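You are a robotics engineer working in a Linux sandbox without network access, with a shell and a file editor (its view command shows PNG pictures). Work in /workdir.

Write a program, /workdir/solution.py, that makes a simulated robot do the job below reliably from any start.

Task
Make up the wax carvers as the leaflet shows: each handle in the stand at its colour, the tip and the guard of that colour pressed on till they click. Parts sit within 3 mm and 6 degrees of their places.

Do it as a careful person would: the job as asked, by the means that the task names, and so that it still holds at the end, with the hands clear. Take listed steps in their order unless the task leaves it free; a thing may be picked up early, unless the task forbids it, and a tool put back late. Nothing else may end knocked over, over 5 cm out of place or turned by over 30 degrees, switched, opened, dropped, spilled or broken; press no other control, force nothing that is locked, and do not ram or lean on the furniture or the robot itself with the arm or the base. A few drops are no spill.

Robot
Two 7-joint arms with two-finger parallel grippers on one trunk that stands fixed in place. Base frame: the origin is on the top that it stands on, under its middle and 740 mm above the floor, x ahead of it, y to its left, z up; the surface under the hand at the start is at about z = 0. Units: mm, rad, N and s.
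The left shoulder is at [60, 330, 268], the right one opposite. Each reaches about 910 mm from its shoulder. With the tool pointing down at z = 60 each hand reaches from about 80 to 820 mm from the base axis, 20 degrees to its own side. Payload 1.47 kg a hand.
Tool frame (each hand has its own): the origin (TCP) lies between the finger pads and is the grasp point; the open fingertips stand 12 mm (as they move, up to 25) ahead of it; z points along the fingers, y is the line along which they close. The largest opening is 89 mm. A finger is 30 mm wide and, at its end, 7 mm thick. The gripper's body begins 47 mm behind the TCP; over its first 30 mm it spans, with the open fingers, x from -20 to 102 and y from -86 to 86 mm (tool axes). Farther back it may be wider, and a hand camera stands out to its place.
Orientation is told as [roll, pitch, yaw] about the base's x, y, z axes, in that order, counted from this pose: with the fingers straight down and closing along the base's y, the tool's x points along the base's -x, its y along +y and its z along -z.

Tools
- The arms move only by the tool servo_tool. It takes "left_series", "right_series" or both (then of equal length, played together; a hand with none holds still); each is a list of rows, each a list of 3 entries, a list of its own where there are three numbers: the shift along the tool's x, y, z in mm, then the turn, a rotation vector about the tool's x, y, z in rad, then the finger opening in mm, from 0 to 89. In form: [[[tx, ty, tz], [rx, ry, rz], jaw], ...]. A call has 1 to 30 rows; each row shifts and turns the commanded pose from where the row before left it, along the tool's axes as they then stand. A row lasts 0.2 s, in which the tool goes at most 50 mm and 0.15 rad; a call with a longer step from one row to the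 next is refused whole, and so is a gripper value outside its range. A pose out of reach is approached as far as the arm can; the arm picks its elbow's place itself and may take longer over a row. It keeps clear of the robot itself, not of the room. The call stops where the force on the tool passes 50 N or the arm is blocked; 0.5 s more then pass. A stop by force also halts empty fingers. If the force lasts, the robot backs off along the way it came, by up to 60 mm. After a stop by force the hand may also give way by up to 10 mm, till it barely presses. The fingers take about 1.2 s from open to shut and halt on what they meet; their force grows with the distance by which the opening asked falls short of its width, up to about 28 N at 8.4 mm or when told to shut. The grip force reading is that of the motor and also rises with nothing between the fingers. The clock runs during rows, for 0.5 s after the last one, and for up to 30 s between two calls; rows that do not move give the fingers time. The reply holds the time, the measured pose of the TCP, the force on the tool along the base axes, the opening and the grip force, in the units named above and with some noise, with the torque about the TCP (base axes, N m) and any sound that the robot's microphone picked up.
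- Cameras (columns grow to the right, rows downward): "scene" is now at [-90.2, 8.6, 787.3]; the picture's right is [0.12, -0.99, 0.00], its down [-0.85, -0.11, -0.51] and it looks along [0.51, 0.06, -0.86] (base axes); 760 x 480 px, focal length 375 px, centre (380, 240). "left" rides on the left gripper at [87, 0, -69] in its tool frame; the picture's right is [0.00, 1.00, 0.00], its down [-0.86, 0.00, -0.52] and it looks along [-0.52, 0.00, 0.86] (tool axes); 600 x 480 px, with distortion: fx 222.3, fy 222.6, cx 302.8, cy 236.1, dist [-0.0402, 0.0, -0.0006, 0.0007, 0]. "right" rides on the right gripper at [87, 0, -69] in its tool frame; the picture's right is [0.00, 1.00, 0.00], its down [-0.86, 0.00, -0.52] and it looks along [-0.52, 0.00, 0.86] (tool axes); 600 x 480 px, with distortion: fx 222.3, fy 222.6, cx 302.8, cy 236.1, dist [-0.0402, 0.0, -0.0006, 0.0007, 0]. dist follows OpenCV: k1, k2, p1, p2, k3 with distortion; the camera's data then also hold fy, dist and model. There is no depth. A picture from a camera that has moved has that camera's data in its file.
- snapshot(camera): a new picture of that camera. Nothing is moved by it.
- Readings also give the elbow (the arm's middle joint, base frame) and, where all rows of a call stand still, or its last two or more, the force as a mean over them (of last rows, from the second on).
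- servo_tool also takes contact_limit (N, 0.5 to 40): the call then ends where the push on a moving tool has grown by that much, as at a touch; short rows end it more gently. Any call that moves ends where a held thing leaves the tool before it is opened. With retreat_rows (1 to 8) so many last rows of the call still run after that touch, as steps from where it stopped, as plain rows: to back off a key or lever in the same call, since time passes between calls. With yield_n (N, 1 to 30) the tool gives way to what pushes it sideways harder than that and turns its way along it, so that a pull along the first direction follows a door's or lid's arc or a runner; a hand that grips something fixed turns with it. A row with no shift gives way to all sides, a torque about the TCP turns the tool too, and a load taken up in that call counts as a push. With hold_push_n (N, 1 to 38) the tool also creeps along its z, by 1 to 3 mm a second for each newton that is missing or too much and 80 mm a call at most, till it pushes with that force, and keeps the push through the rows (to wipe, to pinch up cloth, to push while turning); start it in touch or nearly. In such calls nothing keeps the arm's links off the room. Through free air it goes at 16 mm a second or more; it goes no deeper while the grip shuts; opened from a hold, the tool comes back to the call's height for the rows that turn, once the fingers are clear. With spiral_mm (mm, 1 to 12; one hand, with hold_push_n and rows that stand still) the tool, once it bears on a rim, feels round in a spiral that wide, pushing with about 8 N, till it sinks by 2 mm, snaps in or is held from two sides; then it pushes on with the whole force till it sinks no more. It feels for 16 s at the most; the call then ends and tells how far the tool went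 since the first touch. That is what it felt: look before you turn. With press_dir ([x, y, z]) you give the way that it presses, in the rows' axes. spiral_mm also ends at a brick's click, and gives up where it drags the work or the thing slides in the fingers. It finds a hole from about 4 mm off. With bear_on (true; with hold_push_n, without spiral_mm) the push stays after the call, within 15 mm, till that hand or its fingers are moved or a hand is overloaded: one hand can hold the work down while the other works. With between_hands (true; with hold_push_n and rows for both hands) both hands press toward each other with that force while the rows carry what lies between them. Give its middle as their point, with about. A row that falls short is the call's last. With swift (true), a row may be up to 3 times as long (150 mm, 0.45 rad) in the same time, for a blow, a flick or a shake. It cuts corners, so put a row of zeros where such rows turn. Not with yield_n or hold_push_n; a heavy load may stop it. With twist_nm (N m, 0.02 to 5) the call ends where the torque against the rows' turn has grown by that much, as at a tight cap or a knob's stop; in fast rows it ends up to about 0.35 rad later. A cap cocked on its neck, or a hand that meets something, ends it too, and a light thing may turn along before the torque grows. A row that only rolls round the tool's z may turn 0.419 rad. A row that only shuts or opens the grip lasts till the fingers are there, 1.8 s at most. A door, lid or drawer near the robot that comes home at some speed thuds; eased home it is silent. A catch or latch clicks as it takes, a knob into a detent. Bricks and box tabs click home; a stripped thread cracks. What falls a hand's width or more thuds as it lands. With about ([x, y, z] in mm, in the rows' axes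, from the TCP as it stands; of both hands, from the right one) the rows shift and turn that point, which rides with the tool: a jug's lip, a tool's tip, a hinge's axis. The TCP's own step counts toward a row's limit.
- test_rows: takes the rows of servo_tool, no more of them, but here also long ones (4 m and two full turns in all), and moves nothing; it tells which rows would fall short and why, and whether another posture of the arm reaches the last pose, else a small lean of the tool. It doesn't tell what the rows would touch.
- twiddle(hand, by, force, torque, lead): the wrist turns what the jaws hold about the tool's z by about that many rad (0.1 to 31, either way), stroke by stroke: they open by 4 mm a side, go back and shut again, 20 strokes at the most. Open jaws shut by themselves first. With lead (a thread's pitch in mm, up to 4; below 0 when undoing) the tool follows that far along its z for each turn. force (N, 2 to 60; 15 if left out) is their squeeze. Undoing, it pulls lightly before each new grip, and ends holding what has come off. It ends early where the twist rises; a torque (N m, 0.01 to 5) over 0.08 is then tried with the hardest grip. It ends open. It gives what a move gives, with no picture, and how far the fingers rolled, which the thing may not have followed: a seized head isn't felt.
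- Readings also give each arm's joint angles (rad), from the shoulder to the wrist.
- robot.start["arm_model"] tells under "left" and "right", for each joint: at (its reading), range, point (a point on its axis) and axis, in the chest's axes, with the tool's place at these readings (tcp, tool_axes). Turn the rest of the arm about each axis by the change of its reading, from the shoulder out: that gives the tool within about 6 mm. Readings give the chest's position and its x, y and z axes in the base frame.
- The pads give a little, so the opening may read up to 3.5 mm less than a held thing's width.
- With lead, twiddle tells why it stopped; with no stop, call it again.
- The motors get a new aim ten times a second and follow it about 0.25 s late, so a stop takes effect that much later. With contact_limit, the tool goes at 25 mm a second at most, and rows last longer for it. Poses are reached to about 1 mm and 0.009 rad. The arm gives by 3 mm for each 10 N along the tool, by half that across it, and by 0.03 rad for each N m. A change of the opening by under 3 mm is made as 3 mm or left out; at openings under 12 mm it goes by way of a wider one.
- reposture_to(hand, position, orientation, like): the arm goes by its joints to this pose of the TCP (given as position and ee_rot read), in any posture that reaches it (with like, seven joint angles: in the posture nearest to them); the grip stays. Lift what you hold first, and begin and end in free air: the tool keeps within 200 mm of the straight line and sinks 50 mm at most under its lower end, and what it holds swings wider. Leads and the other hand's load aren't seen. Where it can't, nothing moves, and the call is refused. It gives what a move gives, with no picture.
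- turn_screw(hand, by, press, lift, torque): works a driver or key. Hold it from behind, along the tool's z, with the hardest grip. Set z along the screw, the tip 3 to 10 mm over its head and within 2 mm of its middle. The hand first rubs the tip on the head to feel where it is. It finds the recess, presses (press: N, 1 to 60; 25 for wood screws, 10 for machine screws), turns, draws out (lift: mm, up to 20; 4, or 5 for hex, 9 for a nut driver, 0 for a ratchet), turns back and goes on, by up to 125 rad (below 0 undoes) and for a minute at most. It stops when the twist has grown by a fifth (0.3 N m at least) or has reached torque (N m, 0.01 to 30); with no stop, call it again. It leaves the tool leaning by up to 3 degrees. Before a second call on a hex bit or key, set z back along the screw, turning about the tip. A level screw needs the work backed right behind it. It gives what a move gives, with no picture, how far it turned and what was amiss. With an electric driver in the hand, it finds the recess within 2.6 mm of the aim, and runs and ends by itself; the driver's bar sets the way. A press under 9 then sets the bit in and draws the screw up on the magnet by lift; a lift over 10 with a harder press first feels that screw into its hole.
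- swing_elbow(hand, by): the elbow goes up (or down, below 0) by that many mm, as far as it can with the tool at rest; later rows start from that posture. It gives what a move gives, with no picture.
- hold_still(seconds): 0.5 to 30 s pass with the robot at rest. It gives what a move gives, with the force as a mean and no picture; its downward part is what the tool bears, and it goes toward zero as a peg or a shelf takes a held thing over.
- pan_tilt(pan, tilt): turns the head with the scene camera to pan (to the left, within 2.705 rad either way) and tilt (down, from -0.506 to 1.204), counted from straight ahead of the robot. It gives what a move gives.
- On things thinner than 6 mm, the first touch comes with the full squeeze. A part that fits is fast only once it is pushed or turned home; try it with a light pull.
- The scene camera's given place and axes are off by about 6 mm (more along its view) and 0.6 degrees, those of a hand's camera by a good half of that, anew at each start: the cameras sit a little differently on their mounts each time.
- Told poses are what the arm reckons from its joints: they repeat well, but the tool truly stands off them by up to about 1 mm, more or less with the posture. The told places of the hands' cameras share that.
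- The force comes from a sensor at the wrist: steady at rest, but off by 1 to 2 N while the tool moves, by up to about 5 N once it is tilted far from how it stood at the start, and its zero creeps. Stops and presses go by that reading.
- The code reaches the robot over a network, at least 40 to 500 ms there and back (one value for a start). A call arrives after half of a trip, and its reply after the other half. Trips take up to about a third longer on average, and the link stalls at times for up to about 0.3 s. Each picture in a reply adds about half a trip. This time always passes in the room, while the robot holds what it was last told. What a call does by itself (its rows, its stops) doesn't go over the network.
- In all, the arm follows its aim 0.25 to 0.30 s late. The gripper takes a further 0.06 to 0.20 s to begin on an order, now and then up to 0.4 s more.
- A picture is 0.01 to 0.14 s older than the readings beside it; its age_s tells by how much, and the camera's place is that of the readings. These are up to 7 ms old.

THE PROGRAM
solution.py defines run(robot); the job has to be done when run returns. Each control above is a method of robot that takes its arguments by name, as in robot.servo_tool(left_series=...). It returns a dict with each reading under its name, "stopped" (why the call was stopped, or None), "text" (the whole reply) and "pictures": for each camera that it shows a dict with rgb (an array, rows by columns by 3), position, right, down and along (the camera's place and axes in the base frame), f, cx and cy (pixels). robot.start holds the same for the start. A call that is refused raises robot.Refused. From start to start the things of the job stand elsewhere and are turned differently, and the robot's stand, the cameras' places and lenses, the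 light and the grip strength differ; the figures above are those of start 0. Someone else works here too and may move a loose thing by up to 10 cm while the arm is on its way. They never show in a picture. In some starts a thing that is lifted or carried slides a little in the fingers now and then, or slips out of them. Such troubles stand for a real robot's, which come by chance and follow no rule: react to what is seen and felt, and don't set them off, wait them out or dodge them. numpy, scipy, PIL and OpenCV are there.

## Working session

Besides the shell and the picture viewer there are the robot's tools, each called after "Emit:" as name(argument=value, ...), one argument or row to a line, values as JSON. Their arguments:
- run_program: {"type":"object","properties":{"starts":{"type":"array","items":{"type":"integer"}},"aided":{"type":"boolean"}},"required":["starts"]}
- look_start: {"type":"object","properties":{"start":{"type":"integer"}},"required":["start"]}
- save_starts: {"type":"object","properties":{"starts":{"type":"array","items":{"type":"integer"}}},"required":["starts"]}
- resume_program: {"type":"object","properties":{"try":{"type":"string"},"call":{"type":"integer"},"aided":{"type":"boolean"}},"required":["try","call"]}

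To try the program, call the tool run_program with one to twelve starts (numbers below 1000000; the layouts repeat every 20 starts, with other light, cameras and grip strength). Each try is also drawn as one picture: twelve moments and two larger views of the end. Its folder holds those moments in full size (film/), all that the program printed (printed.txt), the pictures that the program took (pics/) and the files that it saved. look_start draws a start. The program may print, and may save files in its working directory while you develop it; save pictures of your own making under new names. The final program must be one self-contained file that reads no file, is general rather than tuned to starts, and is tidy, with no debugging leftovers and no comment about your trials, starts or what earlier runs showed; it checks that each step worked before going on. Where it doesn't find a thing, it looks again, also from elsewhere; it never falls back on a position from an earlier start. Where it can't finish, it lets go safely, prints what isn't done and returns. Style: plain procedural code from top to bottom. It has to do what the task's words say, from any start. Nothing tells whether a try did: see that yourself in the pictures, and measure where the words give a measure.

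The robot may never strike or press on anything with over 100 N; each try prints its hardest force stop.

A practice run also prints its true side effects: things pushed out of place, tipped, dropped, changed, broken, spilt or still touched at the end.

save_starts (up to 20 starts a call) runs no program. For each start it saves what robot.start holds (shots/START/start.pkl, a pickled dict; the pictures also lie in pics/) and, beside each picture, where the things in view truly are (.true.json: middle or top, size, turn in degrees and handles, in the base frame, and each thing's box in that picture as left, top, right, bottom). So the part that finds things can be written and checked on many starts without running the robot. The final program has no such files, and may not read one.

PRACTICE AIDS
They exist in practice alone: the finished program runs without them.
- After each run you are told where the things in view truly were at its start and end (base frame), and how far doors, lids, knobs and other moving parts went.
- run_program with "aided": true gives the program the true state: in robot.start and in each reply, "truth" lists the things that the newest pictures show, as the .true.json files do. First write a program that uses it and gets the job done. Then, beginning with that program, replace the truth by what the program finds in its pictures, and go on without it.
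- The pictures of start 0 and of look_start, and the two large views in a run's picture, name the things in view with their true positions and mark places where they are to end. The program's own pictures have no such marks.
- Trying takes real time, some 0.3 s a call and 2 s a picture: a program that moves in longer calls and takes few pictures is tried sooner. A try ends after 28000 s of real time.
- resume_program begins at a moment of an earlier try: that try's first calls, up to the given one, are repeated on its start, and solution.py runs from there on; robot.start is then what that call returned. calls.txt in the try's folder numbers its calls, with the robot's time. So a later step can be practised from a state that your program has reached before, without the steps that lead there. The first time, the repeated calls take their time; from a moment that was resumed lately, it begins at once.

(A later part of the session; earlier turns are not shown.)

```bash
cd /workdir && cat src/60_find.py
```

```text
# ---------------------------------------------------------------- finding the parts

LEAST_MATCH = 0.33   # a fit that shows less of its outline than this is not believed
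GOOD_MATCH = 0.44    # one that shows more leaves no doubt


def edge_match(view, look, points, normals, depth, band, joint=False, trust=0.0):
    """How clearly the view shows the edge of something of that look at each point, from 0 to 1.

    Normals point out of it. At a joint, what lies beyond the edge may have the same look.
    Trust is the share that an edge of any colour gets, for shade and the light off the stand change colours.
    """
    width = np.maximum(band, np.linalg.norm(points - view["position"], axis=-1, keepdims=True) / view["matrix"][0, 0])
    inner, core, outer = (project(view, points + normals * step) for step in (-np.minimum(width, depth), -depth, width))
    colours = [read(view["rgb"], pixels) for pixels in (inner, outer)]
    step = np.abs(colours[0] - colours[1]).sum(-1) / ((colours[0] + colours[1]).sum(-1) + 40)
    match = step / (step + 0.1) * (colours[1][..., 0] > 0)
    if look == "steel":
        return match
    own = [read(view["maps"][look], pixels) / 255 for pixels in (inner, core, outer)]
    return match * (trust + (1 - trust) * np.maximum(np.maximum(own[0], own[1]) - np.where(joint, 0, own[2]), 0))


def board_match(view, board, feet, axes, band):
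    """For each guessed pose of a board, how much of its outline the view shows."""
    length, width, top = BOARDS[board["kind"]]
    feet, axes = feet[:, None], axes[:, None]
    long, short = np.linspace(-0.46, 0.46, 14) * length, np.linspace(-0.35, 0.35, 5) * width
    along = np.r_[long, long, np.repeat([-length / 2, length / 2], 5)][:, None]
    aside = np.r_[np.repeat([-width / 2, width / 2], 14), short, short][:, None]
    normals = np.fix(along * 2 / length) * axes + np.fix(aside * 2 / width) * np.cross(Z, axes)
    points = feet + along * axes + aside * np.cross(Z, axes)
    points[..., 2] = top * (((points - view["position"]) * normals).sum(-1) > 0)
    return edge_match(view, "wood", points, normals, 5.0, band).mean(1)


def outline_match(view, part, feet, axes, band):
    """For each guessed pose of a part, how much of its coloured outline the view shows, from 0 to 1."""
    if part["kind"] in BOARDS:
        return board_match(view, part, feet, axes, band)
    shape, matches = SHAPES[part["kind"]], []
    feet, axes = feet[:, None], axes[:, None]
    trust = part.get("trust", 0.3 * (part["kind"] == "handle") * (axes[..., 2] > 0.8))
    for index, (low, high, radius, look) in enumerate(shape):
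        if look not in part.get("looks", ("paint", "brass", "steel")):
            continue
        count = int(np.clip((high - low) / 4.5, 2, 9))
        arc = np.linspace(-0.7, 0.7, 5)
        along = np.r_[np.tile(np.linspace(low + 1.5, high - 1.5, count), 2), np.repeat([low, high], 5)][:, None]
        aside = np.r_[np.repeat([-1, 1], count), arc, arc][:, None]
        end = np.r_[np.zeros(2 * count), np.repeat([-1, 1], 5)][:, None]
        centres = feet + along * axes
        ray = unit(centres - view["position"])
        facing = (ray * axes).sum(-1, keepdims=True)
        side = unit(np.cross(axes, ray))
        onward, near = np.cross(ray, side), np.cross(axes, side)
        at_window = (part["kind"] == "guard") & (end == (1 if index == 0 else -1))
        bulge = np.sqrt(1 - aside ** 2)
        points = centres + radius * (aside * side + bulge * near * np.where(at_window, 1, np.sign(end * facing)))
        normals = unit(aside * side * np.where(at_window, 0, np.where(end == 0, 1, np.abs(facing))) + end * bulge * onward)
        rounded = (end != 0) & ~at_window & (look == "paint")
        points = points - normals * rounded * bulge * ROUNDING[part["kind"]] * (np.abs(facing) + np.sqrt(1 - facing ** 2) - 1)
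        depth = np.where(end == 0, 0.7 * radius, min(0.7 * radius, (high - low) / 2))
        at_ferrule = (part["kind"] == "handle") & (end[:, 0] == (1 if index == 0 else -1))
        match = edge_match(view, part["colour"] if look == "paint" else look, points, normals, depth, band, at_ferrule, trust)
        matches.append(match[:, np.r_[:2 * count, 2 * count + 1:2 * count + (4 if index == 0 else 1)]] if look == "steel" else match)
    return np.hstack(matches).mean(1)


def sharpness(view, place):
    """Pixels per mm at a place; nothing where the view doesn't show it."""
    return in_picture(view, place, 8) * view["matrix"][0, 0] / np.linalg.norm(place - view["position"], axis=-1)


def sharpest(views, place, count=5):
    return sorted(views, key=lambda view: -sharpness(view, place))[:count]


def match_of(thing, views):
    """How well the views bear a thing's pose out; of many views, the two worst may have it hidden."""
    matches = [outline_match(view, thing, thing["foot"][None], thing["axis"][None], 1.5)[0] for view in views]
    return np.sort(matches)[-max(2, len(views) - 2):].mean()


def refine(thing, views, shifts, tilts, pivot=None, tries=160):
    """The thing moved to where it best fits the views. Shifts and tilts are the ways it may be off, each by about that much."""
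    pivot = middle_of(thing) if pivot is None else pivot
    ways = np.array([[*shift, 0, 0, 0] for shift in shifts] + [[0, 0, 0, *tilt] for tilt in tilts])
    weights = np.array([sharpness(view, middle_of(thing)) for view in views]) + 1e-6
    mean, spread, band = np.zeros(len(ways)), np.eye(len(ways)), np.linalg.norm(shifts, axis=1).max() * 0.7

    def posed(amounts):
        turns = turn(amounts @ ways[:, 3:])
        return pivot + amounts @ ways[:, :3] + turns @ (thing["foot"] - pivot), turns @ thing["axis"]
    for _ in range(10):
        amounts = DICE.multivariate_normal(mean, spread, tries)
        scores = weights @ [outline_match(view, thing, *posed(amounts), band) for view in views] / weights.sum()
        best = amounts[np.argsort(0.003 * (amounts ** 2).sum(1) - scores)[:tries // 8]]
        spread = 0.3 * spread + 0.7 * (best - mean).T @ (best - mean) / len(best)
        mean, band = best.mean(0), band * 0.72
    feet, axes = posed(mean[None])
    fit = dict(thing, foot=feet[0], axis=axes[0])
    return dict(fit, match=match_of(fit, views))


def fixtures():
    return [faces for name, faces in world["solids"].items() if name in ("stand", "leaflet", "back wall", "left wall")]


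def find_boards(views, kinds, middle, reach):
    """Looks for the loose wooden boards within reach of a place; the clearest is taken first."""
    grid = level_grid(middle, reach, 12, 3)
    evidence = sum(sharpness(view, grid) * (share(view, "wood", grid) - share(view, "table", grid)) for view in views)
    evidence /= sum(sharpness(view, grid) for view in views) + 0.1
    kinds = list(kinds)
    while kinds:
        taken = fixtures() + [board_solids(board)[0] for kind, board in world["boards"].items() if kind not in kinds]
        free = np.where(gap_to_solids(specks(grid * [1, 1, 0]), taken) > 6, evidence, -0.5)
        fits = []
        for kind in kinds:
            _, place, angle = best_match(free, grid, np.radians(np.arange(0, 180, 4)), 120, slab_pattern(*BOARDS[kind][:2], 12))
            guess = {"kind": kind, "foot": place * [1, 1, 0], "axis": heading(angle)}
            fits.append(refine(guess, sharpest(views, place, 6), [5 * X, 5 * Y], [0.04 * Z]))
        best = max(fits, key=lambda fit: fit["match"])
        if best["match"] < 0.15:
            break
        world["boards"][best["kind"]] = best
        kinds.remove(best["kind"])


def block_places(board):
    """Where the feet of the five tips stand in the tip block."""
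    return board["foot"] + np.outer(np.arange(-80, 81, 40), board["axis"]) + 9 * Z


def tell_boards_apart(views):
    """The tip block and the guard board differ in height alone, so the one that shows more collars is taken as the block."""
    def collars(kind):
        places = block_places(world["boards"][kind])[None] + 18 * Z
        return sum(share(view, colour, places).sum() for view in sharpest(views, places[0, 2]) for colour in COLOURS)
    pair = ("tip block", "guard board")
    if all(kind in world["boards"] for kind in pair) and collars(pair[1]) > collars(pair[0]):
        for kind, board in zip(pair, [world["boards"][kind] for kind in pair[::-1]]):
            world["boards"][kind] = refine(dict(board, kind=kind), sharpest(views, board["foot"], 6), [3 * X, 3 * Y], [0.02 * Z])


def colour_spots(views, colours, middle, reach):
    """For each colour, the places near the table at which several views agree on it, the clearest first."""
    grid = np.array([level_grid(middle, reach, z, 3) for z in (7, 18, 28, STAND_TOP + 7)])
    total, votes, voters = 0.3, dict.fromkeys(colours, 0), dict.fromkeys(colours, 0)
    for view in views:
        pixels, weight = [project(view, level) for level in grid], np.float32([sharpness(view, level) for level in grid]) ** 2
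        total = total + weight
        for colour in colours:
            seen = np.float32([read(view["maps"][colour], level) for level in pixels]) / 255
            votes[colour], voters[colour] = votes[colour] + weight * seen, voters[colour] + np.uint8(seen > 0.3)
    free, found = np.array([gap_to_solids(specks(level), fixtures()) > 2 for level in grid]), {}
    for colour in colours:
        clear = ndimage.uniform_filter(votes[colour] / total * (voters[colour] >= 2) * free, (1, 2, 2))
        peaks = (clear == ndimage.maximum_filter(clear, (7, 5, 5))) & (clear > 0.08)
        found[colour] = grid[peaks][np.argsort(-clear[peaks])]
    return found


def settle(part, views):
    """Fits a part anew as lying level or standing upright, if that is nearly how it is, and beds it on what is under it."""
    lean = 0.5 if part["kind"] == "tip" else 0.11
    if abs(part["axis"][2]) < lean:
        axis, tilts = unit(part["axis"] * [1, 1, 0]), [0.06 * Z]
    elif part["axis"][2] > np.cos(2 * lean):
        axis, tilts = Z, []
    else:
        return part
    fit = refine(dict(part, foot=middle_of(part) - np.mean(painted_length(part)[:2]) * axis, axis=axis), views, 2 * np.eye(3), tilts, tries=96)
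    beds = np.array([0, 12, 20, STAND_TOP]) + (painted_length(part)[2] if tilts else 0)
    beds = {"handle": np.r_[beds, 23], "tip": beds if tilts else np.array([9]), "guard": beds}[part["kind"]]
    off = beds[np.argmin(np.abs(beds - fit["foot"][2]))] - fit["foot"][2]
    return dict(fit, foot=fit["foot"] + off * (abs(off) < 2.5 or not tilts and abs(off) < 5) * Z)


def refit(part, views):
    """Fits a resting part anew to close views. A lying one that fits poorly is also tried level, and a guard end for end."""
    def fitted(axis):
        guess = dict(part, foot=middle_of(part) - np.mean(painted_length(part)[:2]) * axis, axis=axis)
        return settle(refine(guess, views, 2.5 * np.eye(3), 0.05 * across(axis)), views)
    fits = [fitted(part["axis"])]
    if fits[0]["match"] < 0.5 and abs(part["axis"][2]) < 0.8:
        level = unit(part["axis"] * [1, 1, 0])
        fits += [fitted(axis) for axis in ([level, -level, -part["axis"]] if part["kind"] == "guard" else [level])]
    fit = max(fits, key=lambda fit: fit["match"] + 0.02 * (fit["axis"][2] == 0))
    return right_way_round(fit, views) if part["kind"] == "tip" else fit


def is_borne(part):
    """Whether a loose part rests on something, neither sunk into it nor afloat. A tip stands only in its block."""
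    upright = part["axis"][2] > 0.8
    sunk = gap_to_solids(specks(middle_of(part)), solids()) < (-4 if upright else 1.5)
    afloat = thing_gap(part_balls(part), part) > 5
    return not (sunk or afloat or upright and part["kind"] == "tip")


def is_believed(fit, views):
    """Whether a fit shows enough of its outline. Any straight edge passes for a lying tip's stem, so its collar has to show too."""
    if fit["kind"] == "tip" and fit["axis"][2] < 0.8 and match_of(dict(fit, looks=("paint",)), sharpest(views, middle_of(fit))) < 0.8 * LEAST_MATCH:
        return False
    return fit["match"] > LEAST_MATCH


def search_block(tip, views):
    """The believable fits of a tip as standing in a free hole of the tip block."""
    taken = [other["foot"] for other in resting_parts(tip) if other["kind"] == "tip"]
    fits = [refine(dict(tip, foot=foot, axis=Z), sharpest(views, foot), [2 * X, 2 * Y], [], tries=48)
            for foot in block_places(world["boards"]["tip block"]) if all(np.linalg.norm(foot - other) > 10 for other in taken)]
    return [fit for fit in fits if is_believed(fit, views)]


def search(part, views, places):
    """The best fit of a loose part at one of these spots of its colour, or None. A tip that was never lifted is looked for in its block first."""
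    in_block = search_block(part, views) if part["kind"] == "tip" and "tip block" in world["boards"] else []
    if in_block and "grip" not in part:
        return max(in_block, key=lambda fit: fit["match"])
    others = np.vstack([NO_BALLS] + [part_balls(other) for other in resting_parts(part)
                                     if other["colour"] == part["colour"] or other["home"] or other["match"] > GOOD_MATCH])
    low, high, _ = painted_length(part)
    axes = np.array([heading(angle) for angle in np.arange(0, 2 * np.pi, np.pi / 16)] + [Z])
    steps = np.linspace(low + 4, high - 4, int((high - low) / 5))
    axes, steps = np.repeat(axes, len(steps), 0), np.tile(steps, len(axes))[:, None]
    guesses = []
    for place in places[gap_to_balls(specks(places), others) > 3][:12]:
        near, feet = sharpest(views, place), place - steps * axes
        scores = np.sort([outline_match(view, part, feet, axes, 4) for view in near], axis=0)[-3:].mean(0) * (feet[:, 2] > -4)
        for chosen in (axes[:, 2] > 0.5, axes[:, 2] < 0.5, axes @ axes[scores.argmax()] < -0.5):
            best = np.argmax(scores * chosen)
            guesses.append((scores[best] * chosen[best], near, dict(part, foot=feet[best], axis=axes[best])))
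    fits = [settle(refine(guess, near, 4 * np.eye(3), 0.12 * across(guess["axis"]), tries=96), near)
            for _, near, guess in sorted(guesses, key=lambda guess: -guess[0])[:6]]
    fits = [fit for fit in fits if is_believed(fit, views) and gap_to_balls(specks(middle_of(fit)), others) > 1 and is_borne(fit)]
    fit = max(fits + in_block, key=lambda fit: fit["match"], default=None)
    return fit and right_way_round(fit, views)


def right_way_round(part, views):
    """A lying part, turned end for end if the views show it the other way round."""
    middle = middle_of(part)
    if part["axis"][2] > 0.8 or part["kind"] == "guard" or part["kind"] == "handle" and part["colour"] != "yellow":
        return part
    if part["kind"] == "tip":
        lead, pivot = stem_side(part, sharpest(views, middle, 4)), middle
    else:
        fellows = [other["axis"] @ part["axis"] for other in resting_parts() if other["kind"] == "handle" and other["colour"] != "yellow"
                   and abs(other["axis"] @ part["axis"]) > 0.98 and abs(other["foot"][2] - part["foot"][2]) < 3 < part["foot"][2] - 15]
        lead, pivot = sum(fellows) or gleam_side(part, sharpest(views, middle, 4)), part["foot"] + 48.5 * part["axis"]
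    return part if lead > 0 else dict(part, foot=2 * pivot - part["foot"], axis=-part["axis"])


def strip(view, part, alongs, asides):
    """The colours on a grid that lies along a part's axis and faces the camera."""
    side = unit(np.cross(part["axis"], middle_of(part) - view["position"]))
    return sample(view, part["foot"] + np.asarray(alongs)[:, None, None] * part["axis"] + np.asarray(asides)[:, None] * side)


def stem_side(tip, views):
    """Above 0 if a tip's long stem is seen where its axis points, below 0 if on the other side of its collar."""
    def streak(view, alongs):
        light = np.log(strip(view, tip, alongs, np.arange(-6, 6.1, 0.5)) + 15)
        left, centre, right = light[:, :-12], light[:, 6:-6], light[:, 12:]
        return np.median(np.minimum(np.abs(centre - left), np.abs(centre - right)).sum(-1).max(1))
    beyond = np.arange(20, 31.0)
    return sum(streak(view, 18 + beyond) - streak(view, 18 - beyond) for view in views)


def gleam_side(handle, views):
    """Above 0 if the end that a yellow handle's axis points to is the ferrule, which has the paint's colour but not its evenness."""
    marks = []
    for view in views:
        foot, low, high, top = (strip(view, handle, start + np.arange(0, 7, 2), np.linspace(-5.5, 5.5, 9)).mean(0) for start in (4, 16, 73, 87))
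        marks.append(np.abs(top - high).sum() / (top + high + 1).sum() - np.abs(foot - low).sum() / (foot + low + 1).sum())
    return np.mean(marks)


def find_socket(view, top, axis):
    """Where the view shows the dark socket in a ferrule's end, within 5 mm of this place; else None."""
    steps, (first, second) = np.arange(-10, 10.1, 0.25), across(axis)
    grid = top + steps[:, None, None] * first + steps[:, None] * second
    light = sample(view, grid)[..., :2].mean(-1)
    brass = np.maximum(share(view, "brass", grid), share(view, "wood", grid))
    soft = ndimage.gaussian_filter(np.log(light + 8), 1.5)
    ring = [np.round(15 * heading(angle)[:2]).astype(int) for angle in np.arange(12) * np.pi / 6]
    darker = np.sort([np.roll(soft, shift, (0, 1)) for shift in ring], axis=0)[1] - ndimage.gaussian_filter(soft, 2.5)
    darker *= (np.mean([np.roll(brass, shift, (0, 1)) for shift in ring], axis=0) > 0.4) * (np.linalg.norm(grid - top, axis=-1) < 5)
    if darker.max() < 0.17:
        return None
    centre = grid[np.unravel_index(darker.argmax(), darker.shape)]
    for _ in range(3):
        radius = np.linalg.norm(grid - centre, axis=-1)
        rim, pit = np.percentile(light[np.abs(radius - 3.75) < 0.4], 25), light[radius < 1.5].min()
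        weights = np.clip((rim - light) / max(rim - pit, 1) - 0.3, 0, 0.3) * (radius < 3.2) + 1e-9 * (radius < 1)
        centre = (weights[..., None] * grid).sum((0, 1)) / weights.sum()
    return centre
```

```bash
cd /workdir && cat src/85_work.py
```

```text
# ---------------------------------------------------------------- handling the parts

AWKWARD = 14.0   # the cost of a grip from which it is better to nudge the part clear first
MOST_NUDGES = 5


def held_pose(part):
    position, axes = measured_pose(part["hand"])
    return position + axes @ part["grip"][0], axes @ part["grip"][1]


def note_grip(part, hand, grip):
    part.update(hand=hand, grip=grip)
    arms[hand]["load"] = part_balls(dict(part, foot=grip[0], axis=grip[1]))


def note_release(part):
    """Notes that a part has left the hand, where the hand had it."""
    part["foot"], part["axis"] = held_pose(part)
    arms[part.pop("hand")]["load"] = NO_BALLS


def is_held(part):
    return "hand" in part and link["reply"][part["hand"] + "_width"] > WIDTH[part["kind"]] - 5


def check_held(part):
    if not is_held(part):
        raise RuntimeError("it slipped from the fingers")


def fit_held(part, views):
    """Measures how a held part sits between the pads, where it can only slide and turn along them."""
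    check_held(part)
    position, axes = measured_pose(part["hand"])
    foot, axis = held_pose(part)
    pinch = foot + axis * ((position + 12 * axes[:, 2] - foot) @ axis)

    def fitted(guess, shift, tilt):
        return refine(guess, views, [shift * axes[:, 0], shift * axes[:, 2], 0.4 * axes[:, 1]], [tilt * axes[:, 1]], pinch)
    guess = dict(part, foot=foot, axis=axis, trust=0.5)
    fits = [fitted(guess, 1.5, 0.03)] + [fitted(fitted(guess, 5, tilt), 1.5, 0.03) for tilt in (0.03, 0.3)[:len(views)]]
    fit = max(fits, key=lambda fit: fit["match"] - 0.003 * np.linalg.norm(fit["foot"] - foot))
    note_grip(part, part["hand"], (axes.T @ (fit["foot"] - position), axes.T @ fit["axis"]))
    return fit


def follow_slide(part, view):
    """Measures in the holding hand's own picture how a hanging part has shifted in the fingers. Returns whether that explains the picture."""
    check_held(part)
    (foot, axis), axes = held_pose(part), measured_pose(part["hand"])[1]
    ways = np.array([part["grip"][1], np.cross(part["grip"][1], Y), Y])
    asides, doubt = (np.arange(-3.5, 3.6, 0.5), 0.012) if part["kind"] == "tip" else ([0], 0.004)
    shifts = np.stack(np.meshgrid(np.arange(-20, 6.1, 0.5), asides, [-0.4, 0.4]), -1).reshape(-1, 3)
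    matches = outline_match(view, dict(part, trust=0.5), foot + shifts @ ways @ axes.T, np.tile(axis, (len(shifts), 1)), 1.2)
    shift = shifts[np.argmax(matches - doubt * np.abs(np.maximum(shifts[:, 0], -4)) - 0.008 * np.abs(shifts[:, 1]))] * [1, 1, 0]
    note_grip(part, part["hand"], (part["grip"][0] + shift @ ways, part["grip"][1]))
    return matches.max() > 0.42 and shift[0] < 6


def steer(hand, pose, **options):
    """Glides so that the measured pose, not the commanded one, becomes the one given."""
    (aim, aim_axes), (position, axes) = arms[hand]["aim"], measured_pose(hand)
    return glide(hand, pose[0] + aim - position, pose[1] @ axes.T @ aim_axes, **options)


def nudge(part, worth):
    """Rolls or pushes a lying part some way out from what hems it in. Returns whether there was a way to try that."""
    stroke = plan_nudge(part, worth) if part["axis"][2] < 0.5 else None
    if stroke is None:
        return False
    hand, rolling, first, last, moved = stroke
    park(OTHER[hand])
    set_jaw(hand, 0)
    if not travel(hand, [raised(first, 50), first, last]):
        return False
    steer(hand, raised(first, 18), step=8, contact_limit=5)
    touched = steer(hand, raised(first, -3 * rolling), step=1.5, contact_limit=3)
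    if measured_pose(hand)[0][2] < first[0][2] + 2.5 and (touched or not rolling):
        manner = dict(step=2, hold_push_n=4) if rolling else dict(step=2.5, contact_limit=8)
        stopped = glide(hand, arms[hand]["aim"][0] + last[0] - first[0], **manner)
        command("hold_still", seconds=0.5)
        arms[hand]["aim"] = measured_pose(hand)
        part.update(foot=moved["foot"] + bool(stopped) * (arms[hand]["aim"][0] - last[0]) * [1, 1, 0], axis=moved["axis"])
    glide(hand, arms[hand]["aim"][0] + 8 * Z, step=2)
    glide(hand, arms[hand]["aim"][0] + 42 * Z)
    return True


def pick_up(part, first):
    """Looks closely at a part, nudges it clear if need be, takes it and lifts it. Returns what can follow."""
    for nudges in range(MOST_NUDGES + 1):
        views = look_twice(middle_of(part), 160, first)
        if len(views) < 2:
            raise RuntimeError("no hand gets a close look at it")
        refresh(part, views)
        if "foot" not in part:
            raise RuntimeError("it is no longer where it was")
        plan = plan_pick(part)
        if plan and plan[0] < AWKWARD or nudges == MOST_NUDGES or not nudge(part, plan[0] - 2 if plan and not part["failed"] else np.inf):
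            break
    if plan is None:
        raise RuntimeError("there is no room to take it")
    _, hand, use, grip, jaw, toward = plan
    part["failed"].append((hand, grip[1]))
    park(OTHER[hand])
    set_jaw(hand, jaw)
    pose = pose_for(grip, part["foot"], part["axis"], toward)
    if not travel(hand, [drawn_back(pose), pose]):
        raise RuntimeError("there is no clear way to it")
    fit = refine(part, [snap(hand)], [1.5 * X, 1.5 * Y], [] if is_end_on(grip) else [0.03 * Z])
    if fit["match"] < 0.7 * LEAST_MATCH:
        forget(part)
        raise RuntimeError("it is no longer where it was")
    part.update(fit)
    pose = pose_for(grip, part["foot"], part["axis"], toward)
    steer(hand, drawn_back(pose, 50))
    if not steer(hand, drawn_back(pose, 8), contact_limit=7):
        steer(hand, pose, step=2.5, contact_limit=6)
    short = np.linalg.norm(measured_pose(hand)[0] - pose[0])
    if short > 3.5:
        raise RuntimeError("the fingers met something on the way to it")
    width = set_jaw(hand, 0)
    if abs(width + 1 - (63 if jaw > 63 else WIDTH[part["kind"]])) > 3.5:
        set_jaw(hand, jaw)
        raise RuntimeError("the fingers didn't get hold of it")
    part["failed"] = []
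    note_grip(part, hand, (grip[0] + Z * ((pose[0] - measured_pose(hand)[0]) @ pose[1][:, 2]), grip[1]))
    glide(hand, arms[hand]["aim"][0] + 25 * Z, step=8)
    glide(hand, arms[hand]["aim"][0] + 45 * Z)
    check_held(part)
    return use


def laying_poses(part):
    """The poses in which a hand can put its part down on a free piece of the table, the best place first."""
    hand, (foot, axis) = part["hand"], part["grip"]
    middle = foot + axis * SHAPES[part["kind"]][-1][1] / 2
    places = level_grid((340, 0), (180, 420), 0, 30).reshape(-1, 3)
    room = np.minimum(gap_to_solids(specks(places + 4 * Z), [solid for solid in solids() if solid is not world["solids"]["table"]]),
                      gap_to_balls(specks(places), np.vstack([NO_BALLS, *map(part_balls, resting_parts())])))
    roots = [CAMERA_POST[0]] + [arms[each]["points"][0] for each in HANDS]
    reach = np.min([np.linalg.norm(places[:, :2] - root[:2], axis=1) for root in roots], axis=0)
    cost = np.maximum(75 - room, 0) + np.maximum(270 - reach, 0) / 3 + np.linalg.norm(places - arms[hand]["aim"][0], axis=1) / 25
    balls, poses = np.vstack([finger_balls(link["reply"][hand + "_width"]), part_balls(dict(part, foot=foot, axis=axis))]), []
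    for place, swing in product(places[np.argsort(cost)][:20], (0, 0.8, -0.8)):
        toward = heading(outward(hand, place) + swing)
        axes = pose_for(part["grip"], place, Z, toward)[1] if is_end_on(part["grip"]) else pose_for(part["grip"], place, toward, Z)[1]
        axes = axes if axes[:, 0] @ toward > -0.3 else turn(np.pi * Z) @ axes
        poses.append(((place - axes @ middle) * [1, 1, 0] - (balls[:, :3] @ axes[2] - balls[:, 3]).min() * Z, axes))
    return [pose for pose in poses if thing_gap(placed(PALM, *pose)) > 8]


def set_down(part):
    """Puts a held part down, if possible so that the next grip on it leads on."""
    def leads_on(pose):
        plan = plan_pick(dict(part, foot=pose[0] + pose[1] @ part["grip"][0], axis=pose[1] @ part["grip"][1]))
        return plan is not None and plan[2] != "move"
    hand, poses = part["hand"], laying_poses(part)
    for pose in chain(filter(leads_on, poses[:15]), poses):
        if travel(hand, [raised(pose, 60), pose]):
            if not steer(hand, raised(pose, 14), step=5, contact_limit=5):
                steer(hand, raised(pose, -2), step=2, contact_limit=3)
            note_release(part)
            set_jaw(hand, min(link["reply"][hand + "_width"] + 12, 89))
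            glide(hand, drawn_back(arms[hand]["aim"], 60)[0], step=20)
            return
    raise RuntimeError("there is no room to put it down")


def is_reversed(part, views):
    """Whether a held yellow handle has its socket, which tells its ends apart for sure, at the end taken for its foot."""
    if (part["kind"], part["colour"]) != ("handle", "yellow"):
        return False
    foot, axis = held_pose(part)
    seen = [[find_socket(view, end, axis) is not None for view in views if unit(view["position"] - end) @ facing > 0.3 and in_picture(view, end, 20)]
            for end, facing in ((foot, -axis), (foot + 97 * axis, axis))]
    return not any(seen[1]) and (any(seen[0]) or len(seen[1]) > 0)


def hand_over(part):
    """Holds a part out, and the other hand takes it end on. Returns False if there is no way to do that from this grip."""
    giver, taker = part["hand"], OTHER[part["hand"]]
    for _ in range(3):
        park(taker)
        meeting = plan_meeting(giver, part, part["grip"])
        if meeting is None:
            return False
        giving, waiting, grip, jaw, toward = meeting
        if not go_to_posture(giver, giving):
            return False
        check_held(part)
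        set_jaw(taker, jaw)
        planned = pose_for(grip, *held_pose(part), toward)
        if not go_to_posture(taker, waiting):
            return False
        views = [snap(giver), snap(taker)]
        fit_held(part, views)
        if is_reversed(part, views):
            note_grip(part, giver, (part["grip"][0] + 97 * part["grip"][1], -part["grip"][1]))
            continue
        pose = pose_for(grip, *held_pose(part), toward)
        if np.linalg.norm(turn_between(planned[1], pose[1])) < 0.25:
            break
    else:
        return False
    holding = placed(finger_balls(WIDTH[part["kind"]]), *measured_pose(giver))
    shy = next((shy for shy in range(13) if gap_to_balls(placed(finger_balls(jaw), *drawn_back(pose, shy)), holding) > 1), None)
    if shy is None or part["kind"] == "tip" and shy > 3:
        return False
    pose = drawn_back(pose, shy)
    steer(taker, drawn_back(pose, 48))
    steer(taker, pose, contact_limit=6)
    if np.linalg.norm(measured_pose(taker)[0] - pose[0]) > 6 or abs(set_jaw(taker, 0) + 1 - WIDTH[part["kind"]]) > 3.5:
        set_jaw(taker, jaw)
        glide(taker, drawn_back(pose)[0])
        raise RuntimeError("the other hand didn't get hold of it")
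    foot, axis = held_pose(part)
    position, axes = measured_pose(taker)
    arms[giver]["load"] = NO_BALLS
    note_grip(part, taker, (axes.T @ (foot - position) * [1, 0, 1], unit(axes.T @ axis * [1, 0, 1])))
    set_jaw(giver, WIDTH[part["kind"]] + 16)
    glide(giver, drawn_back(arms[giver]["aim"], 50)[0], step=20)
    check_held(part)
    return True


def upright_at(part, place, z, toward):
    """The tool's pose that has a held part upright over a place, with its foot at z."""
    return pose_for(part["grip"], place * [1, 1, 0] + z * Z, Z, toward)


def foot_height(part):
    return held_pose(part)[0][2]


def lower_in(part, toward):
    """Lowers a handle into its hole or a guard over its tip, feeling round where it meets an edge. Returns whether it got in."""
    hand, kind, hole = part["hand"], part["kind"], hole_of(part["hand"], part)
    inside = SEAT[kind] + (6 if kind == "handle" else 8)
    steer(hand, upright_at(part, hole, RIM[kind] + 7, toward), step=8)
    if not steer(hand, upright_at(part, hole, RIM[kind] - 5, toward), step=1.5, contact_limit=5):
        steer(hand, upright_at(part, hole, SEAT[kind] + 3, toward), step=3, contact_limit=6)
    if foot_height(part) > inside:
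        check_held(part)
        still = {hand + "_series": [[[0, 0, 0], [0, 0, 0], 0.0]] * 5}
        command("servo_tool", **still, hold_push_n=10, press_dir=(-part["grip"][1]).tolist(), spiral_mm=5)
        arms[hand]["aim"] = measured_pose(hand)
    check_held(part)
    return SEAT[kind] - 7 < foot_height(part) < inside


def socket_under(tip, toward):
    """Holds a tip above its handle and looks for the socket. Returns its place, or None if the handle has come up with the tip."""
    hand, top = tip["hand"], hole_of(tip["hand"], tip) + RIM["tip"] * Z
    steer(hand, upright_at(tip, held_pose(tip)[0] if foot_height(tip) < RIM["tip"] else top, RIM["tip"] + 20, toward), step=6)
    return find_socket(snap(hand), top, Z)


def tap_in(tip, toward):
    """Tries a tip's foot at and round the place where its socket is seen; sliding would drag the handle along. Returns whether it got in."""
    hand, middle, seen = tip["hand"], hole_of(tip["hand"], tip), False
    for along, aside in ((0, 0), (1.3, 0), (-1.3, 0), (0.6, 1.1), (-0.6, -1.1), (2.6, 0), (-2.6, 0), (-0.6, 1.1), (0.6, -1.1)):
        socket = socket_under(tip, toward)
        stuck, seen = seen and socket is None, socket is not None
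        if not stuck:
            place = (socket if seen else middle) + along * toward + aside * np.cross(Z, toward)
        steer(hand, upright_at(tip, place, RIM["tip"] + 4, toward), step=4, contact_limit=10)
        touched = steer(hand, upright_at(tip, place, SEAT["tip"] - 4, toward), step=1, contact_limit=7)
        check_held(tip)
        if link["clicked"] or not touched or stuck or foot_height(tip) < RIM["tip"] - 2.5:
            return link["clicked"] or bool(touched)
    return False


def press_home(hand):
    """Pushes down a little further each time until a click is heard, the push is at its limit or the part only slides. Then eases off."""
    aim, start, rest = arms[hand]["aim"][0], measured_pose(hand)[0], link["reply"][hand + "_ft_force"][2]
    for depth in np.arange(2.5, 35.1, 2.5):
        if link["clicked"] or link["reply"][hand + "_ft_force"][2] - rest > 36 or (start - measured_pose(hand)[0])[2] > 8:
            break
        glide(hand, aim - depth * Z)
    if arms[hand]["aim"][0][2] < aim[2]:
        glide(hand, aim - (start - measured_pose(hand)[0]) * Z, step=8)


def stays_in(tip, toward):
    """After a push without a click: lifts a tip to see whether it is in its socket, and if so lowers it again."""
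    place = held_pose(tip)[0]
    if socket_under(tip, toward) is not None:
        return False
    return bool(steer(tip["hand"], upright_at(tip, place, SEAT["tip"] - 8, toward), step=2, contact_limit=8))


def press_on_top(hand, part, toward):
    """Presses a guard by its dome or a tip by its collar with the fingertips, for they slide between the pads under a hard push."""
    height, wide, narrow = {"guard": (63, 0, 0), "tip": (25, OPENINGS["tip"][0], 6)}[part["kind"]]
    top = hole_of(hand, part) + (SEAT[part["kind"]] + height) * Z
    set_jaw(hand, wide)
    for pitch in (0, 12, -12, 25, -25):
        pose = pose_for(grip_at(pitch, 0, 25, 11.5 * np.sign(pitch)), top, Z, toward)
        if travel(hand, [raised(pose, 45), pose]):
            steer(hand, raised(pose, 12), step=5, contact_limit=5)
            set_jaw(hand, narrow)
            if steer(hand, raised(pose, -5), step=1.5, contact_limit=5):
                press_home(hand)
            set_jaw(hand, wide)
            steer(hand, raised(pose, 50), step=15)
            return


def set_in(part):
    """Brings a part that is held end on over its place, sets it in and lets go. Returns False if its grip doesn't allow that."""
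    hand, watcher, kind = part["hand"], OTHER[part["hand"]], part["kind"]
    toward = plan_setting(hand, part, part["grip"])
    if toward is None:
        return False
    hole, above = hole_of(hand, part), RIM[kind] + 22
    poses = [upright_at(part, hole, z, toward) for z in (above, SEAT[kind])]
    if not travel(hand, poses):
        park(watcher)
        if not travel(hand, poses):
            raise RuntimeError("there is no clear way to the stand")
    link["clicked"], watching = False, False
    for attempt in range(4):
        if attempt or not follow_slide(part, snap(hand)):
            watching = watching or watch(watcher, [hole + above * Z], toward)
            fit_held(part, [snap(each) for each in (hand, watcher)[:1 + watching]])
        if not is_end_on(part["grip"]) or plan_posture(hand, [upright_at(part, hole, z, toward) for z in (above, SEAT[kind])]) is None:
            return False
        steer(hand, upright_at(part, hole, above, toward), step=10)
        if tap_in(part, toward) if kind == "tip" else lower_in(part, toward):
            if kind != "handle":
                press_home(hand)
            if kind != "tip" or link["clicked"] or attempt or stays_in(part, toward):
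                break
        glide(hand, measured_pose(hand)[0] + (above - foot_height(part)) * Z, step=10)
    else:
        raise RuntimeError("it doesn't go in")
    sure = link["clicked"] and abs(foot_height(part) - SEAT[kind]) < 7
    note_release(part)
    part.update(foot=hole + SEAT[kind] * Z, axis=Z)
    set_jaw(hand, OPENINGS[kind][0])
    glide(hand, arms[hand]["aim"][0] + 65 * Z, step=15)
    if sure:
        part["home"] = True
    else:
        check_seat(hand, part, toward)
    if watching:
        park(hand)
    return True


def check_seat(hand, part, toward):
    """Presses on a part that has given no click, and looks whether it stands in its place."""
    for _ in range(3):
        if part["kind"] != "handle" and not link["clicked"]:
            press_on_top(hand, part, toward)
    view = snap(hand)
    if not (part["kind"] == "handle" and shows_socket(part, [view])) and not is_seen(part, [view] + look_twice(middle_of(part), 200, hand)):
        forget(part)
        raise RuntimeError("it isn't to be seen in its place")
    part.update(home=True, silent=part["kind"] != "handle" and not link["clicked"])
```

```bash
cd /workdir && ls; ls dev; ls -d */ | head -50; cat dev/trace.py; cat dev/sum.sh; cat dev/build.sh
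```

```text
dev
pics
runs
shots
solution.py
src
start0
aid.py
base.py
build.sh
drop.py
ed.py
ends.py
exp1.py
exp2.py
exp3.py
exp4.py
exp5.py
exp6.py
exp7.py
explib.py
geo.py
kin.py
lint.py
mont.py
off.py
par.sh
short.py
sum.sh
t_acc.py
t_arm.py
t_cal.py
t_drop.py
t_find.py
t_park.py
t_plan.py
t_room.py
t_stand.py
trace.py
v1.py
v10.py
v11.py
v12.py
v2.py
v3.py
v4.py
v5.py
v6.py
v7.py
v8.py
v9.py
weak.py
worlds
x1.py
x10.py
x11.py
x2.py
x3.py
x4.py
x5.py
x6.py
x7.py
x8.py
x9.py
dev/
pics/
runs/
shots/
src/
start0/


# ================================================================ development trace (not part of the final program)
import pickle, time, traceback, resource
np.set_printoptions(precision=1, suppress=True, linewidth=220)
_NAMES = dict(red='ball', brown='needle', yellow='loop', blue='hook', purple='spoon')
_LOG = open('log.txt', 'w'); _KEEP = []; _TRUTH = []
def _say(*a):
    print(f"[{link['reply']['clock']:.0f}]", *a, file=_LOG, flush=True)
_command = command
def command(name, **a):
    try:
        r = _command(name, **a)
    except link['robot'].Refused as e:
        _say('   REFUSED', name, a.get('hand'), np.array(a.get('like', [0])).round(2).tolist(), 'from', posture(a['hand']).round(2).tolist() if 'hand' in a else '', str(e)[:90]); raise
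    if name == 'snapshot':
        _TRUTH[:] = r.get('truth', []); link['pic'] = (a['camera'], r['pictures'][a['camera']])
    else:
        h = a.get('hand') or ('left' if 'left_series' in a else 'right')
        extra = [l[:170] for l in r['text'].split('\n') if l.strip() and not any(k in l for k in ('_joint angles', 'joints allow', 'elbow:', 'chest', 'head pan', 'stops so far', 'ee_rot', '_position', '_ft_', '_width', '_grip_force', 'clock', 'mean force'))]
        extra = [l.split('; the commanded')[0].replace('the force on the tool changed by as much as was asked', 'contact') for l in extra]
        if 'pushes' in link: link['pushes'].append((round(r[h + '_position'][2], 1), round(r[h + '_ft_force'][2])))
        if extra and extra != ['heard: snap'] or 'hold_push_n' in a:
            _say('   ', name[:5], h, {k: v for k, v in a.items() if k in ('contact_limit', 'hold_push_n', 'spiral_mm')}, np.array(r[h + '_position']), 'F', np.array(r[h + '_ft_force']), 'w', r[h + '_width'], ' | '.join(extra))
    return r
_develop = develop
def develop(camera, picture):
    return dict(_develop(camera, picture), raw=picture, truth=list(_TRUTH))
def _err(p, views):
    L = dict(handle=97, tip=50 if p['colour'] == 'red' else 54, guard=63)[p['kind']]; c = p['foot'] + p['axis'] * L / 2
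    T = [t for v in views for t in v['truth'] if t['name'] == dict(handle=_NAMES[p['colour']] + ' carver handle', tip=_NAMES[p['colour']] + ' tip', guard='tip guard')[p['kind']]]
    if not T: return ''
    t = min(T, key=lambda t: np.linalg.norm(c - t['centre']))
    return f"err {c - t['centre']} tilt {np.degrees(np.arccos(np.clip(p['axis'][2], -1, 1))):.1f}/{t['tilt']}"
def _keep(tag, part, views):
    _KEEP.append(dict(tag=tag, part=dict(part), clock=link['reply']['clock'], reply={k: v for k, v in link['reply'].items() if k not in ('pictures', 'truth')},
                      holes={h: arms[h].get('holes') for h in HANDS}, views=[dict(cam=v['camera'], pic=dict(v['raw'], rgb=cv2.imencode('.png', v['raw']['rgb'])[1]), truth=v['truth']) for v in views]))
def _wrap(name, before=None, after=None):
    f = globals()[name]
    def g(*a, **k):
        if before: before(*a, **k)
        try:
            r = f(*a, **k)
        except RuntimeError as e:
            _say('  !!', name, e); raise
        if after: after(r, *a, **k)
        return r
    globals()[name] = g
def _g(grip): return f"foot {grip[0]} pitch {np.degrees(np.arctan2(grip[1][0], -grip[1][2])):.1f}"
def _take(p, h):
    _say('==', name_of(p), 'try', p['tries'], h)
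    if link['reply']['clock'] > 3600: raise ValueError('too long')
_wrap('take_on', _take)
def _rep(r, h, a):
    d = np.abs(posture(h) - a).max()
    if d > 0.3 and not was_refused(h, a[None])[0]: _say('   DEVIATED', h, a.round(2).tolist(), '->', posture(h).round(2).tolist())
_wrap('reposture', None, _rep)
_wrap('refresh', lambda p, v: _keep('refresh', p, v), lambda r, p, v: _say(' refresh', *((p['foot'], p['axis'].round(2).tolist(), round(p['match'], 2), _err(p, v)) if 'foot' in p else ['lost'])))
_wrap('pick_up', None, lambda r, p, f: _say(' picked', p['hand'], r, _g(p['grip']), 'w', link['reply'][p['hand'] + '_width']))
_wrap('fit_held', lambda p, v: (_keep('held', p, v), link.update(was=p['grip'])), lambda r, p, v: _say(' held', p['hand'], _g(link['was']), '->', _g(p['grip']), round(r['match'], 2), _err(r, v)))
_wrap('follow_slide', lambda p, v: _keep('slide', p, [v]), lambda r, p, v: _say(' slide', p['hand'], r, _g(p['grip']), _err(dict(p, foot=held_pose(p)[0], axis=held_pose(p)[1]), [v])))
_wrap('is_seen', lambda p, v: _keep('seen', p, v), lambda r, p, v: _say(' seen', name_of(p), r))
_wrap('find_socket', None, lambda r, v, t, a: _say(' socket', None if r is None else r - t))
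for _n in ('lower_in', 'tap_in'):
    _wrap(_n, None, lambda r, p, t: _say(' lowered', r, 'foot', held_pose(p)[0] - hole_of(p['hand'], p), 'click', link['clicked']))
_wrap('press_home', lambda h: link.update(pushes=[]), lambda r, h: _say(' pressed', link['clicked'], link.pop('pushes')))
_wrap('stays_in', None, lambda r, *a: _say(' stays in', r, link['clicked']))
_wrap('hand_over', None, lambda r, p: _say(' handed', r, measured_pose(p['hand'])[0]))
_wrap('nudge', lambda p, w: _say(' nudging', p['foot'], w), lambda r, p, w: _say(' nudged', r, p['foot']))
_wrap('plan_nudge', None, lambda r, p, w: r and _say(' stroke', r[0], 'roll' if r[1] else 'push', r[2][0], r[3][0], 'z', r[2][1][:, 2].round(2).tolist(), 'x', r[2][1][:, 0].round(2).tolist()))
_wrap('set_down', None, lambda r, p: _say(' set down', p['foot']))
_wrap('press_on_top', None, lambda r, *a: _say(' pressed on top', link['clicked']))
_wrap('set_in', None, lambda r, p: _say(' set in', r))
_wrap('watch', None, lambda r, h, pl, b: _say(' watch', h, r, measured_pose(h)[0] - np.mean(pl, axis=0)))
_wrap('look_for_lost', lambda: lost_parts() and _say(' LOST', [name_of(p) for p in lost_parts()]))
_wrap('survey', None, lambda r: _say('surveyed rss', resource.getrusage(resource.RUSAGE_SELF).ru_maxrss // 1024, world['stand']['middle'], {k: round(float(b['match']), 2) for k, b in world['boards'].items()}, [round(float(p.get('match', 0)), 2) for p in world['parts'].values()]))
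_run = run
def run(robot):
    t0 = time.process_time()
    try:
        _run(robot)
    except Exception:
        _say(traceback.format_exc()); raise
    finally:
        _say('cpu', round(time.process_time() - t0), 'rss', resource.getrusage(resource.RUSAGE_SELF).ru_maxrss // 1024)
        pickle.dump(dict(keep=_KEEP, start=robot.start, world=world), open('data.pkl', 'wb'))
#!/bin/bash
# usage: sum.sh RUN  -> the unusual lines of each start's log
cd /workdir
for d in $(ls -d runs/$1_start* | sort -t t -k3 -n); do echo "--- $d $(tail -1 $d/log.txt)"; grep -E "try [2-9]|!! take_on|LOST|lost|False$|lowered False|pressed False|stays|set down|on top|watch|seen.*False|Error|short|reach|thud|left the|REFUSED|DEVIATED|FORCED|search" $d/log.txt | grep -v "lowered True" | cut -c1-${2:-170} | head -${3:-25}; done
#!/bin/bash
cd /workdir
if [ "$1" = final ]; then cat src/*.py > solution.py; else cat src/*.py dev/trace.py $1 > solution.py; fi
python3 -c "import ast;ast.parse(open('solution.py').read())"; wc -l solution.py
```

```bash
cd /workdir && ls runs | tail -20; for d in runs/033*/; do echo "--- $d"; grep -E "refresh|nudged|stroke|!! pick|picked|set down" $d/log.txt | cut -c1-190; done; cat dev/off.py; cat dev/weak.py
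```

```text
031_start113
031_start114
031_start115
031_start116
031_start117
031_start118
031_start119
032_start106
032_start109
032_start110
032_start112
032_start116
032_start117
032_start136
033_start116
033_start16
033_start36
033_start56
033_start76
033_start96
--- runs/033_start116/
[100]  refresh [234.1 -89.5   8. ] [0.99, 0.1, 0.0] 0.59 err [-0.5 -0.2  0. ] tilt 90.0/90
[114]  picked right pass foot [-12.    0.   18.5] pitch 90.0 w 15.0
[124]  refresh [ 233.6 -141.6    8. ] [0.2, -0.98, 0.0] 0.58 err [-0.1 -0.4  0. ] tilt 90.0/89
[124]  stroke right push [ 243.4 -222.7   27.2] [ 264.1 -120.8   27.2] z [-0.24, 0.05, -0.97] x [0.2, 0.98, 0.0]
[154]  nudged True [253.6 -43.6   8. ]
[157]  refresh [231.6 -54.7   8. ] [0.69, -0.72, 0.0] 0.63 err [-0.7  0.5  0. ] tilt 90.0/89
[177]  picked left move foot [-44.    0.   19.4] pitch 90.0 w 14.7
[187]  set down [290.6  25.    7.8]
--- runs/033_start16/
[103]  refresh [234.8 -89.6   8. ] [0.99, 0.1, 0.0] 0.62 err [ 0.1 -0.4  0. ] tilt 90.0/90
[116]  picked right pass foot [-12.    0.   17.9] pitch 90.0 w 15.1
[126]  set down [290.8 -24.8   7.9]
[130]  refresh [ 234.5 -141.7    8. ] [0.18, -0.98, 0.0] 0.53 err [ 0.3 -0.6  0. ] tilt 90.0/89
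[130]  stroke right push [ 243.1 -222.9   27.2] [ 265.3 -121.3   27.2] z [-0.24, 0.05, -0.97] x [0.21, 0.98, -0.0]
[160]  nudged True [255.8 -43.9   8. ]
[163]  refresh [260.7 -80.8  16.3] [-0.85, 0.49, -0.21] 0.38 err [-24.   20.6   1.6] tilt 102.3/90
[176]   !! pick_up the fingers didn't get hold of it
[187]  refresh [235.2 -63.2   8. ] [0.77, -0.64, 0.0] 0.62 err [ 0.4 -0.3  0. ] tilt 90.0/89
[206]  picked left move foot [-44.    0.   19.4] pitch 90.0 w 14.8
[228]  set down [369.4 275.4   7.9]
--- runs/033_start36/
[101]  refresh [234.5 -89.4   8. ] [0.99, 0.1, 0.0] 0.63 err [-0.2 -0.2  0. ] tilt 90.0/90
[114]  picked right pass foot [-12.    0.   18.4] pitch 90.0 w 15.1
[124]  set down [291.4 -24.6   7.9]
[129]  refresh [ 234.6 -141.4    8. ] [0.19, -0.98, 0.0] 0.59 err [ 0.6 -0.3  0. ] tilt 90.0/89
[129]  stroke right push [ 243.6 -222.6   27.2] [ 265.3 -120.8   27.2] z [-0.24, 0.05, -0.97] x [0.21, 0.98, -0.0]
[158]  nudged True [255.5 -43.6   8. ]
[162]  refresh [236.2 -59.9  18.6] [0.69, -0.7, -0.19] 0.6 err [1.9 2.  4.7] tilt 100.7/89
[183]  picked left move foot [-32.    0.   18.8] pitch 90.0 w 14.8
[201]  set down [369.5 276.1  18.3]
--- runs/033_start56/
[105]  refresh [234.7 -88.7   8. ] [0.99, 0.1, 0.0] 0.59 err [0.1 0.6 0. ] tilt 90.0/90
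[117]   !! pick_up the fingers didn't get hold of it
[128]  refresh [310.3 -23.4   8. ] [1.0, 0.09, 0.0] 0.49 err [-0.4  1.5  0. ] tilt 90.0/89
[149]  picked left pass foot [12.   0.  18.5] pitch -90.0 w 14.8
[161]  set down [329.5 -25.7   7.4]
[171]  refresh [ 234.1 -141.     8. ] [0.2, -0.98, 0.0] 0.55 err [0.4 0.2 0. ] tilt 90.0/89
[171]  stroke right push [ 244.1 -222.    27.2] [ 264.6 -120.1   27.2] z [-0.24, 0.05, -0.97] x [0.2, 0.98, -0.0]
[200]  nudged True [253.8 -42.9   8. ]
[204]  refresh [238.7 -49.4  20. ] [0.69, -0.73, 0.0] 0.37 err [ 7.4  4.7 12. ] tilt 90.0/89
[223]   !! pick_up the fingers didn't get hold of it
[240]  refresh [234.9 -50.4   8. ] [0.62, -0.78, 0.0] 0.62 err [-0.4  0.9  0. ] tilt 90.0/89
[257]  picked right move foot [35.3  0.  36.8] pitch -70.0 w 14.8
[275]  set down [ 491.8 -362.7    9.6]
--- runs/033_start76/
[117]  refresh [234.8 -89.2   8. ] [1.0, 0.1, 0.0] 0.6 err [ 0.2 -0.2  0. ] tilt 90.0/90
[133]  picked right pass foot [-12.    0.   19.4] pitch 90.0 w 15.1
[144]  set down [291.  -24.3   8.1]
[150]  refresh [ 234.6 -141.2    8. ] [0.17, -0.99, 0.0] 0.56 err [0.  0.8 0. ] tilt 90.0/89
[150]  stroke left push [ 241.6 -219.8   27. ] [ 265.1 -118.5   27. ] z [0.0, 0.0, -1.0] x [-0.97, 0.23, 0.0]
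[186]  nudged True [257.2 -43.8   8. ]
[198]  refresh [280.2 -45.    8. ] [-0.02, -1.0, 0.0] 0.54 err [-0.3 -0.4  0. ] tilt 90.0/90
[214]  picked right pass foot [12.   0.  18.6] pitch -90.0 w 15.1
[227]  set down [416.7 297.8   7.4]
--- runs/033_start96/
[99]  refresh [234.5 -89.1   8. ] [0.99, 0.1, 0.0] 0.6 err [-0.2  0.1  0. ] tilt 90.0/90
[112]  picked right pass foot [-12.    0.   18.9] pitch 90.0 w 15.3
[122]  set down [290.3 -25.8   7.6]
[126]  refresh [ 234.5 -141.4    8. ] [0.2, -0.98, 0.0] 0.5 err [ 0.9 -0.2  0. ] tilt 90.0/89
[126]  stroke right push [ 244.7 -222.4   27.2] [ 264.9 -120.4   27.2] z [-0.24, 0.05, -0.97] x [0.19, 0.98, -0.0]
[155]  nudged True [253.9 -43.3   8. ]
[159]  refresh [232.2 -55.4   8. ] [0.71, -0.7, 0.0] 0.59 err [0.7 0.6 0. ] tilt 90.0/89
[177]  picked left move foot [-44.    0.   19.5] pitch 90.0 w 15.6
[197]  set down [370.  275.2   8.1]
import sys,pickle,types,time,glob
for f in sorted(glob.glob('/workdir/src/*.py')): exec(compile(open(f).read(),f,'exec'))
exec(open('/workdir/dev/aid.py').read())
np.set_printoptions(precision=2,suppress=True,linewidth=200)
def load(run):
    D=pickle.load(open(f'/workdir/runs/{run}/data.pkl','rb')); setup(types.SimpleNamespace(start=D['start'])); return D
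def save(im,name='a'): cv2.imwrite(f'/workdir/pics/{name}.png',np.clip(im,0,255).astype(np.uint8)[:,:,::-1])
def tile(ims,cols):
    h=max(i.shape[0] for i in ims);w=max(i.shape[1] for i in ims)
    o=np.zeros((h*((len(ims)+cols-1)//cols),w*cols,3),np.float32)
    for k,i in enumerate(ims): o[k//cols*h:k//cols*h+i.shape[0],k%cols*w:k%cols*w+i.shape[1]]=i
    return o
def shot(s):
    S=pickle.load(open(f'/workdir/shots/{s}/start.pkl','rb')); setup(types.SimpleNamespace(start=S)); return S
RUNS=sorted(p.split('/')[-1] for p in glob.glob('/workdir/runs/01[45]_start*'))
RUNS=sorted(RUNS,key=lambda r:int(r.split('start')[1]))
def scene(run,tags=('parked','stand','survey')):
    D=load(run); world['mounts']=D['mounts']
    v=develop('scene',D['data'][0]['pic']); find_room(v); world['stand']=D['stand']
    f=fit_mount([v],True)
    if f is not None: world['mounts']['scene']=f[3:]; find_room(remounted(v,f[3:]))
    else: print('no scene fit')
    world['stand']=D['stand']; world['solids']['stand']=block(D['stand']['middle'],D['stand']['angle'],254,64,STAND_TOP)
    V=[dict(develop(d['cam'],d['pic']),tag=d['tag']) for d in D['data'] if d['tag'] in tags]
    T={}
    for d in D['data']:
        for t in d['truth']: T[(t['name'],tuple(t['centre']))]=t
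    world['parts']={(k,c):dict(kind=k,colour=c) for k in SHAPES for c in COLOURS}
    return D,V,list(T.values())
LEN=dict(handle=97,tip=54,guard=63)
def error(p,T):
    c=p['foot']+p['axis']*(LEN[p['kind']]-4*(p['kind']=='tip' and p['colour']=='red'))/2
    key={'handle':'carver handle','tip':' tip','guard':'tip guard'}[p['kind']]
    cand=[t for t in T if t['name'].endswith(key) and (p['kind']=='guard' or NAMES[t['name'].split()[0]]==p['colour'])]
    t=min(cand,key=lambda t:np.linalg.norm(c-t['centre']))
    return c-t['centre'],t
def keeps(run):
    D=pickle.load(open(f'/workdir/runs/{run}/data.pkl','rb')); setup(types.SimpleNamespace(start=D['start']))
    world.update(D['world']); return D['keep']
def views_of(k):
    return [dict(develop(v['cam'],dict(v['pic'],rgb=cv2.imdecode(v['pic']['rgb'],1))),truth=v['truth']) for v in k['views']]
def crop(view,place,half=50,zoom=4,gain=1.0,marks=()):
    u,v=project(view,place); M=np.array([[zoom,0,zoom*(half-u)],[0,zoom,zoom*(half-v)]])
    im=np.clip(cv2.warpAffine(view['rgb']*gain,M,(2*half*zoom,2*half*zoom),flags=cv2.INTER_CUBIC),0,255)
    for m in marks:
        p=(project(view,m)-[u,v]+half)*zoom; cv2.circle(im,tuple(int(round(x)) for x in p),2,(0,255,255),-1)
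    return im

import sys
_ph = press_home
def press_home(hand):
    if sys._getframe(1).f_code.co_name == 'set_in': return
    _ph(hand)
```

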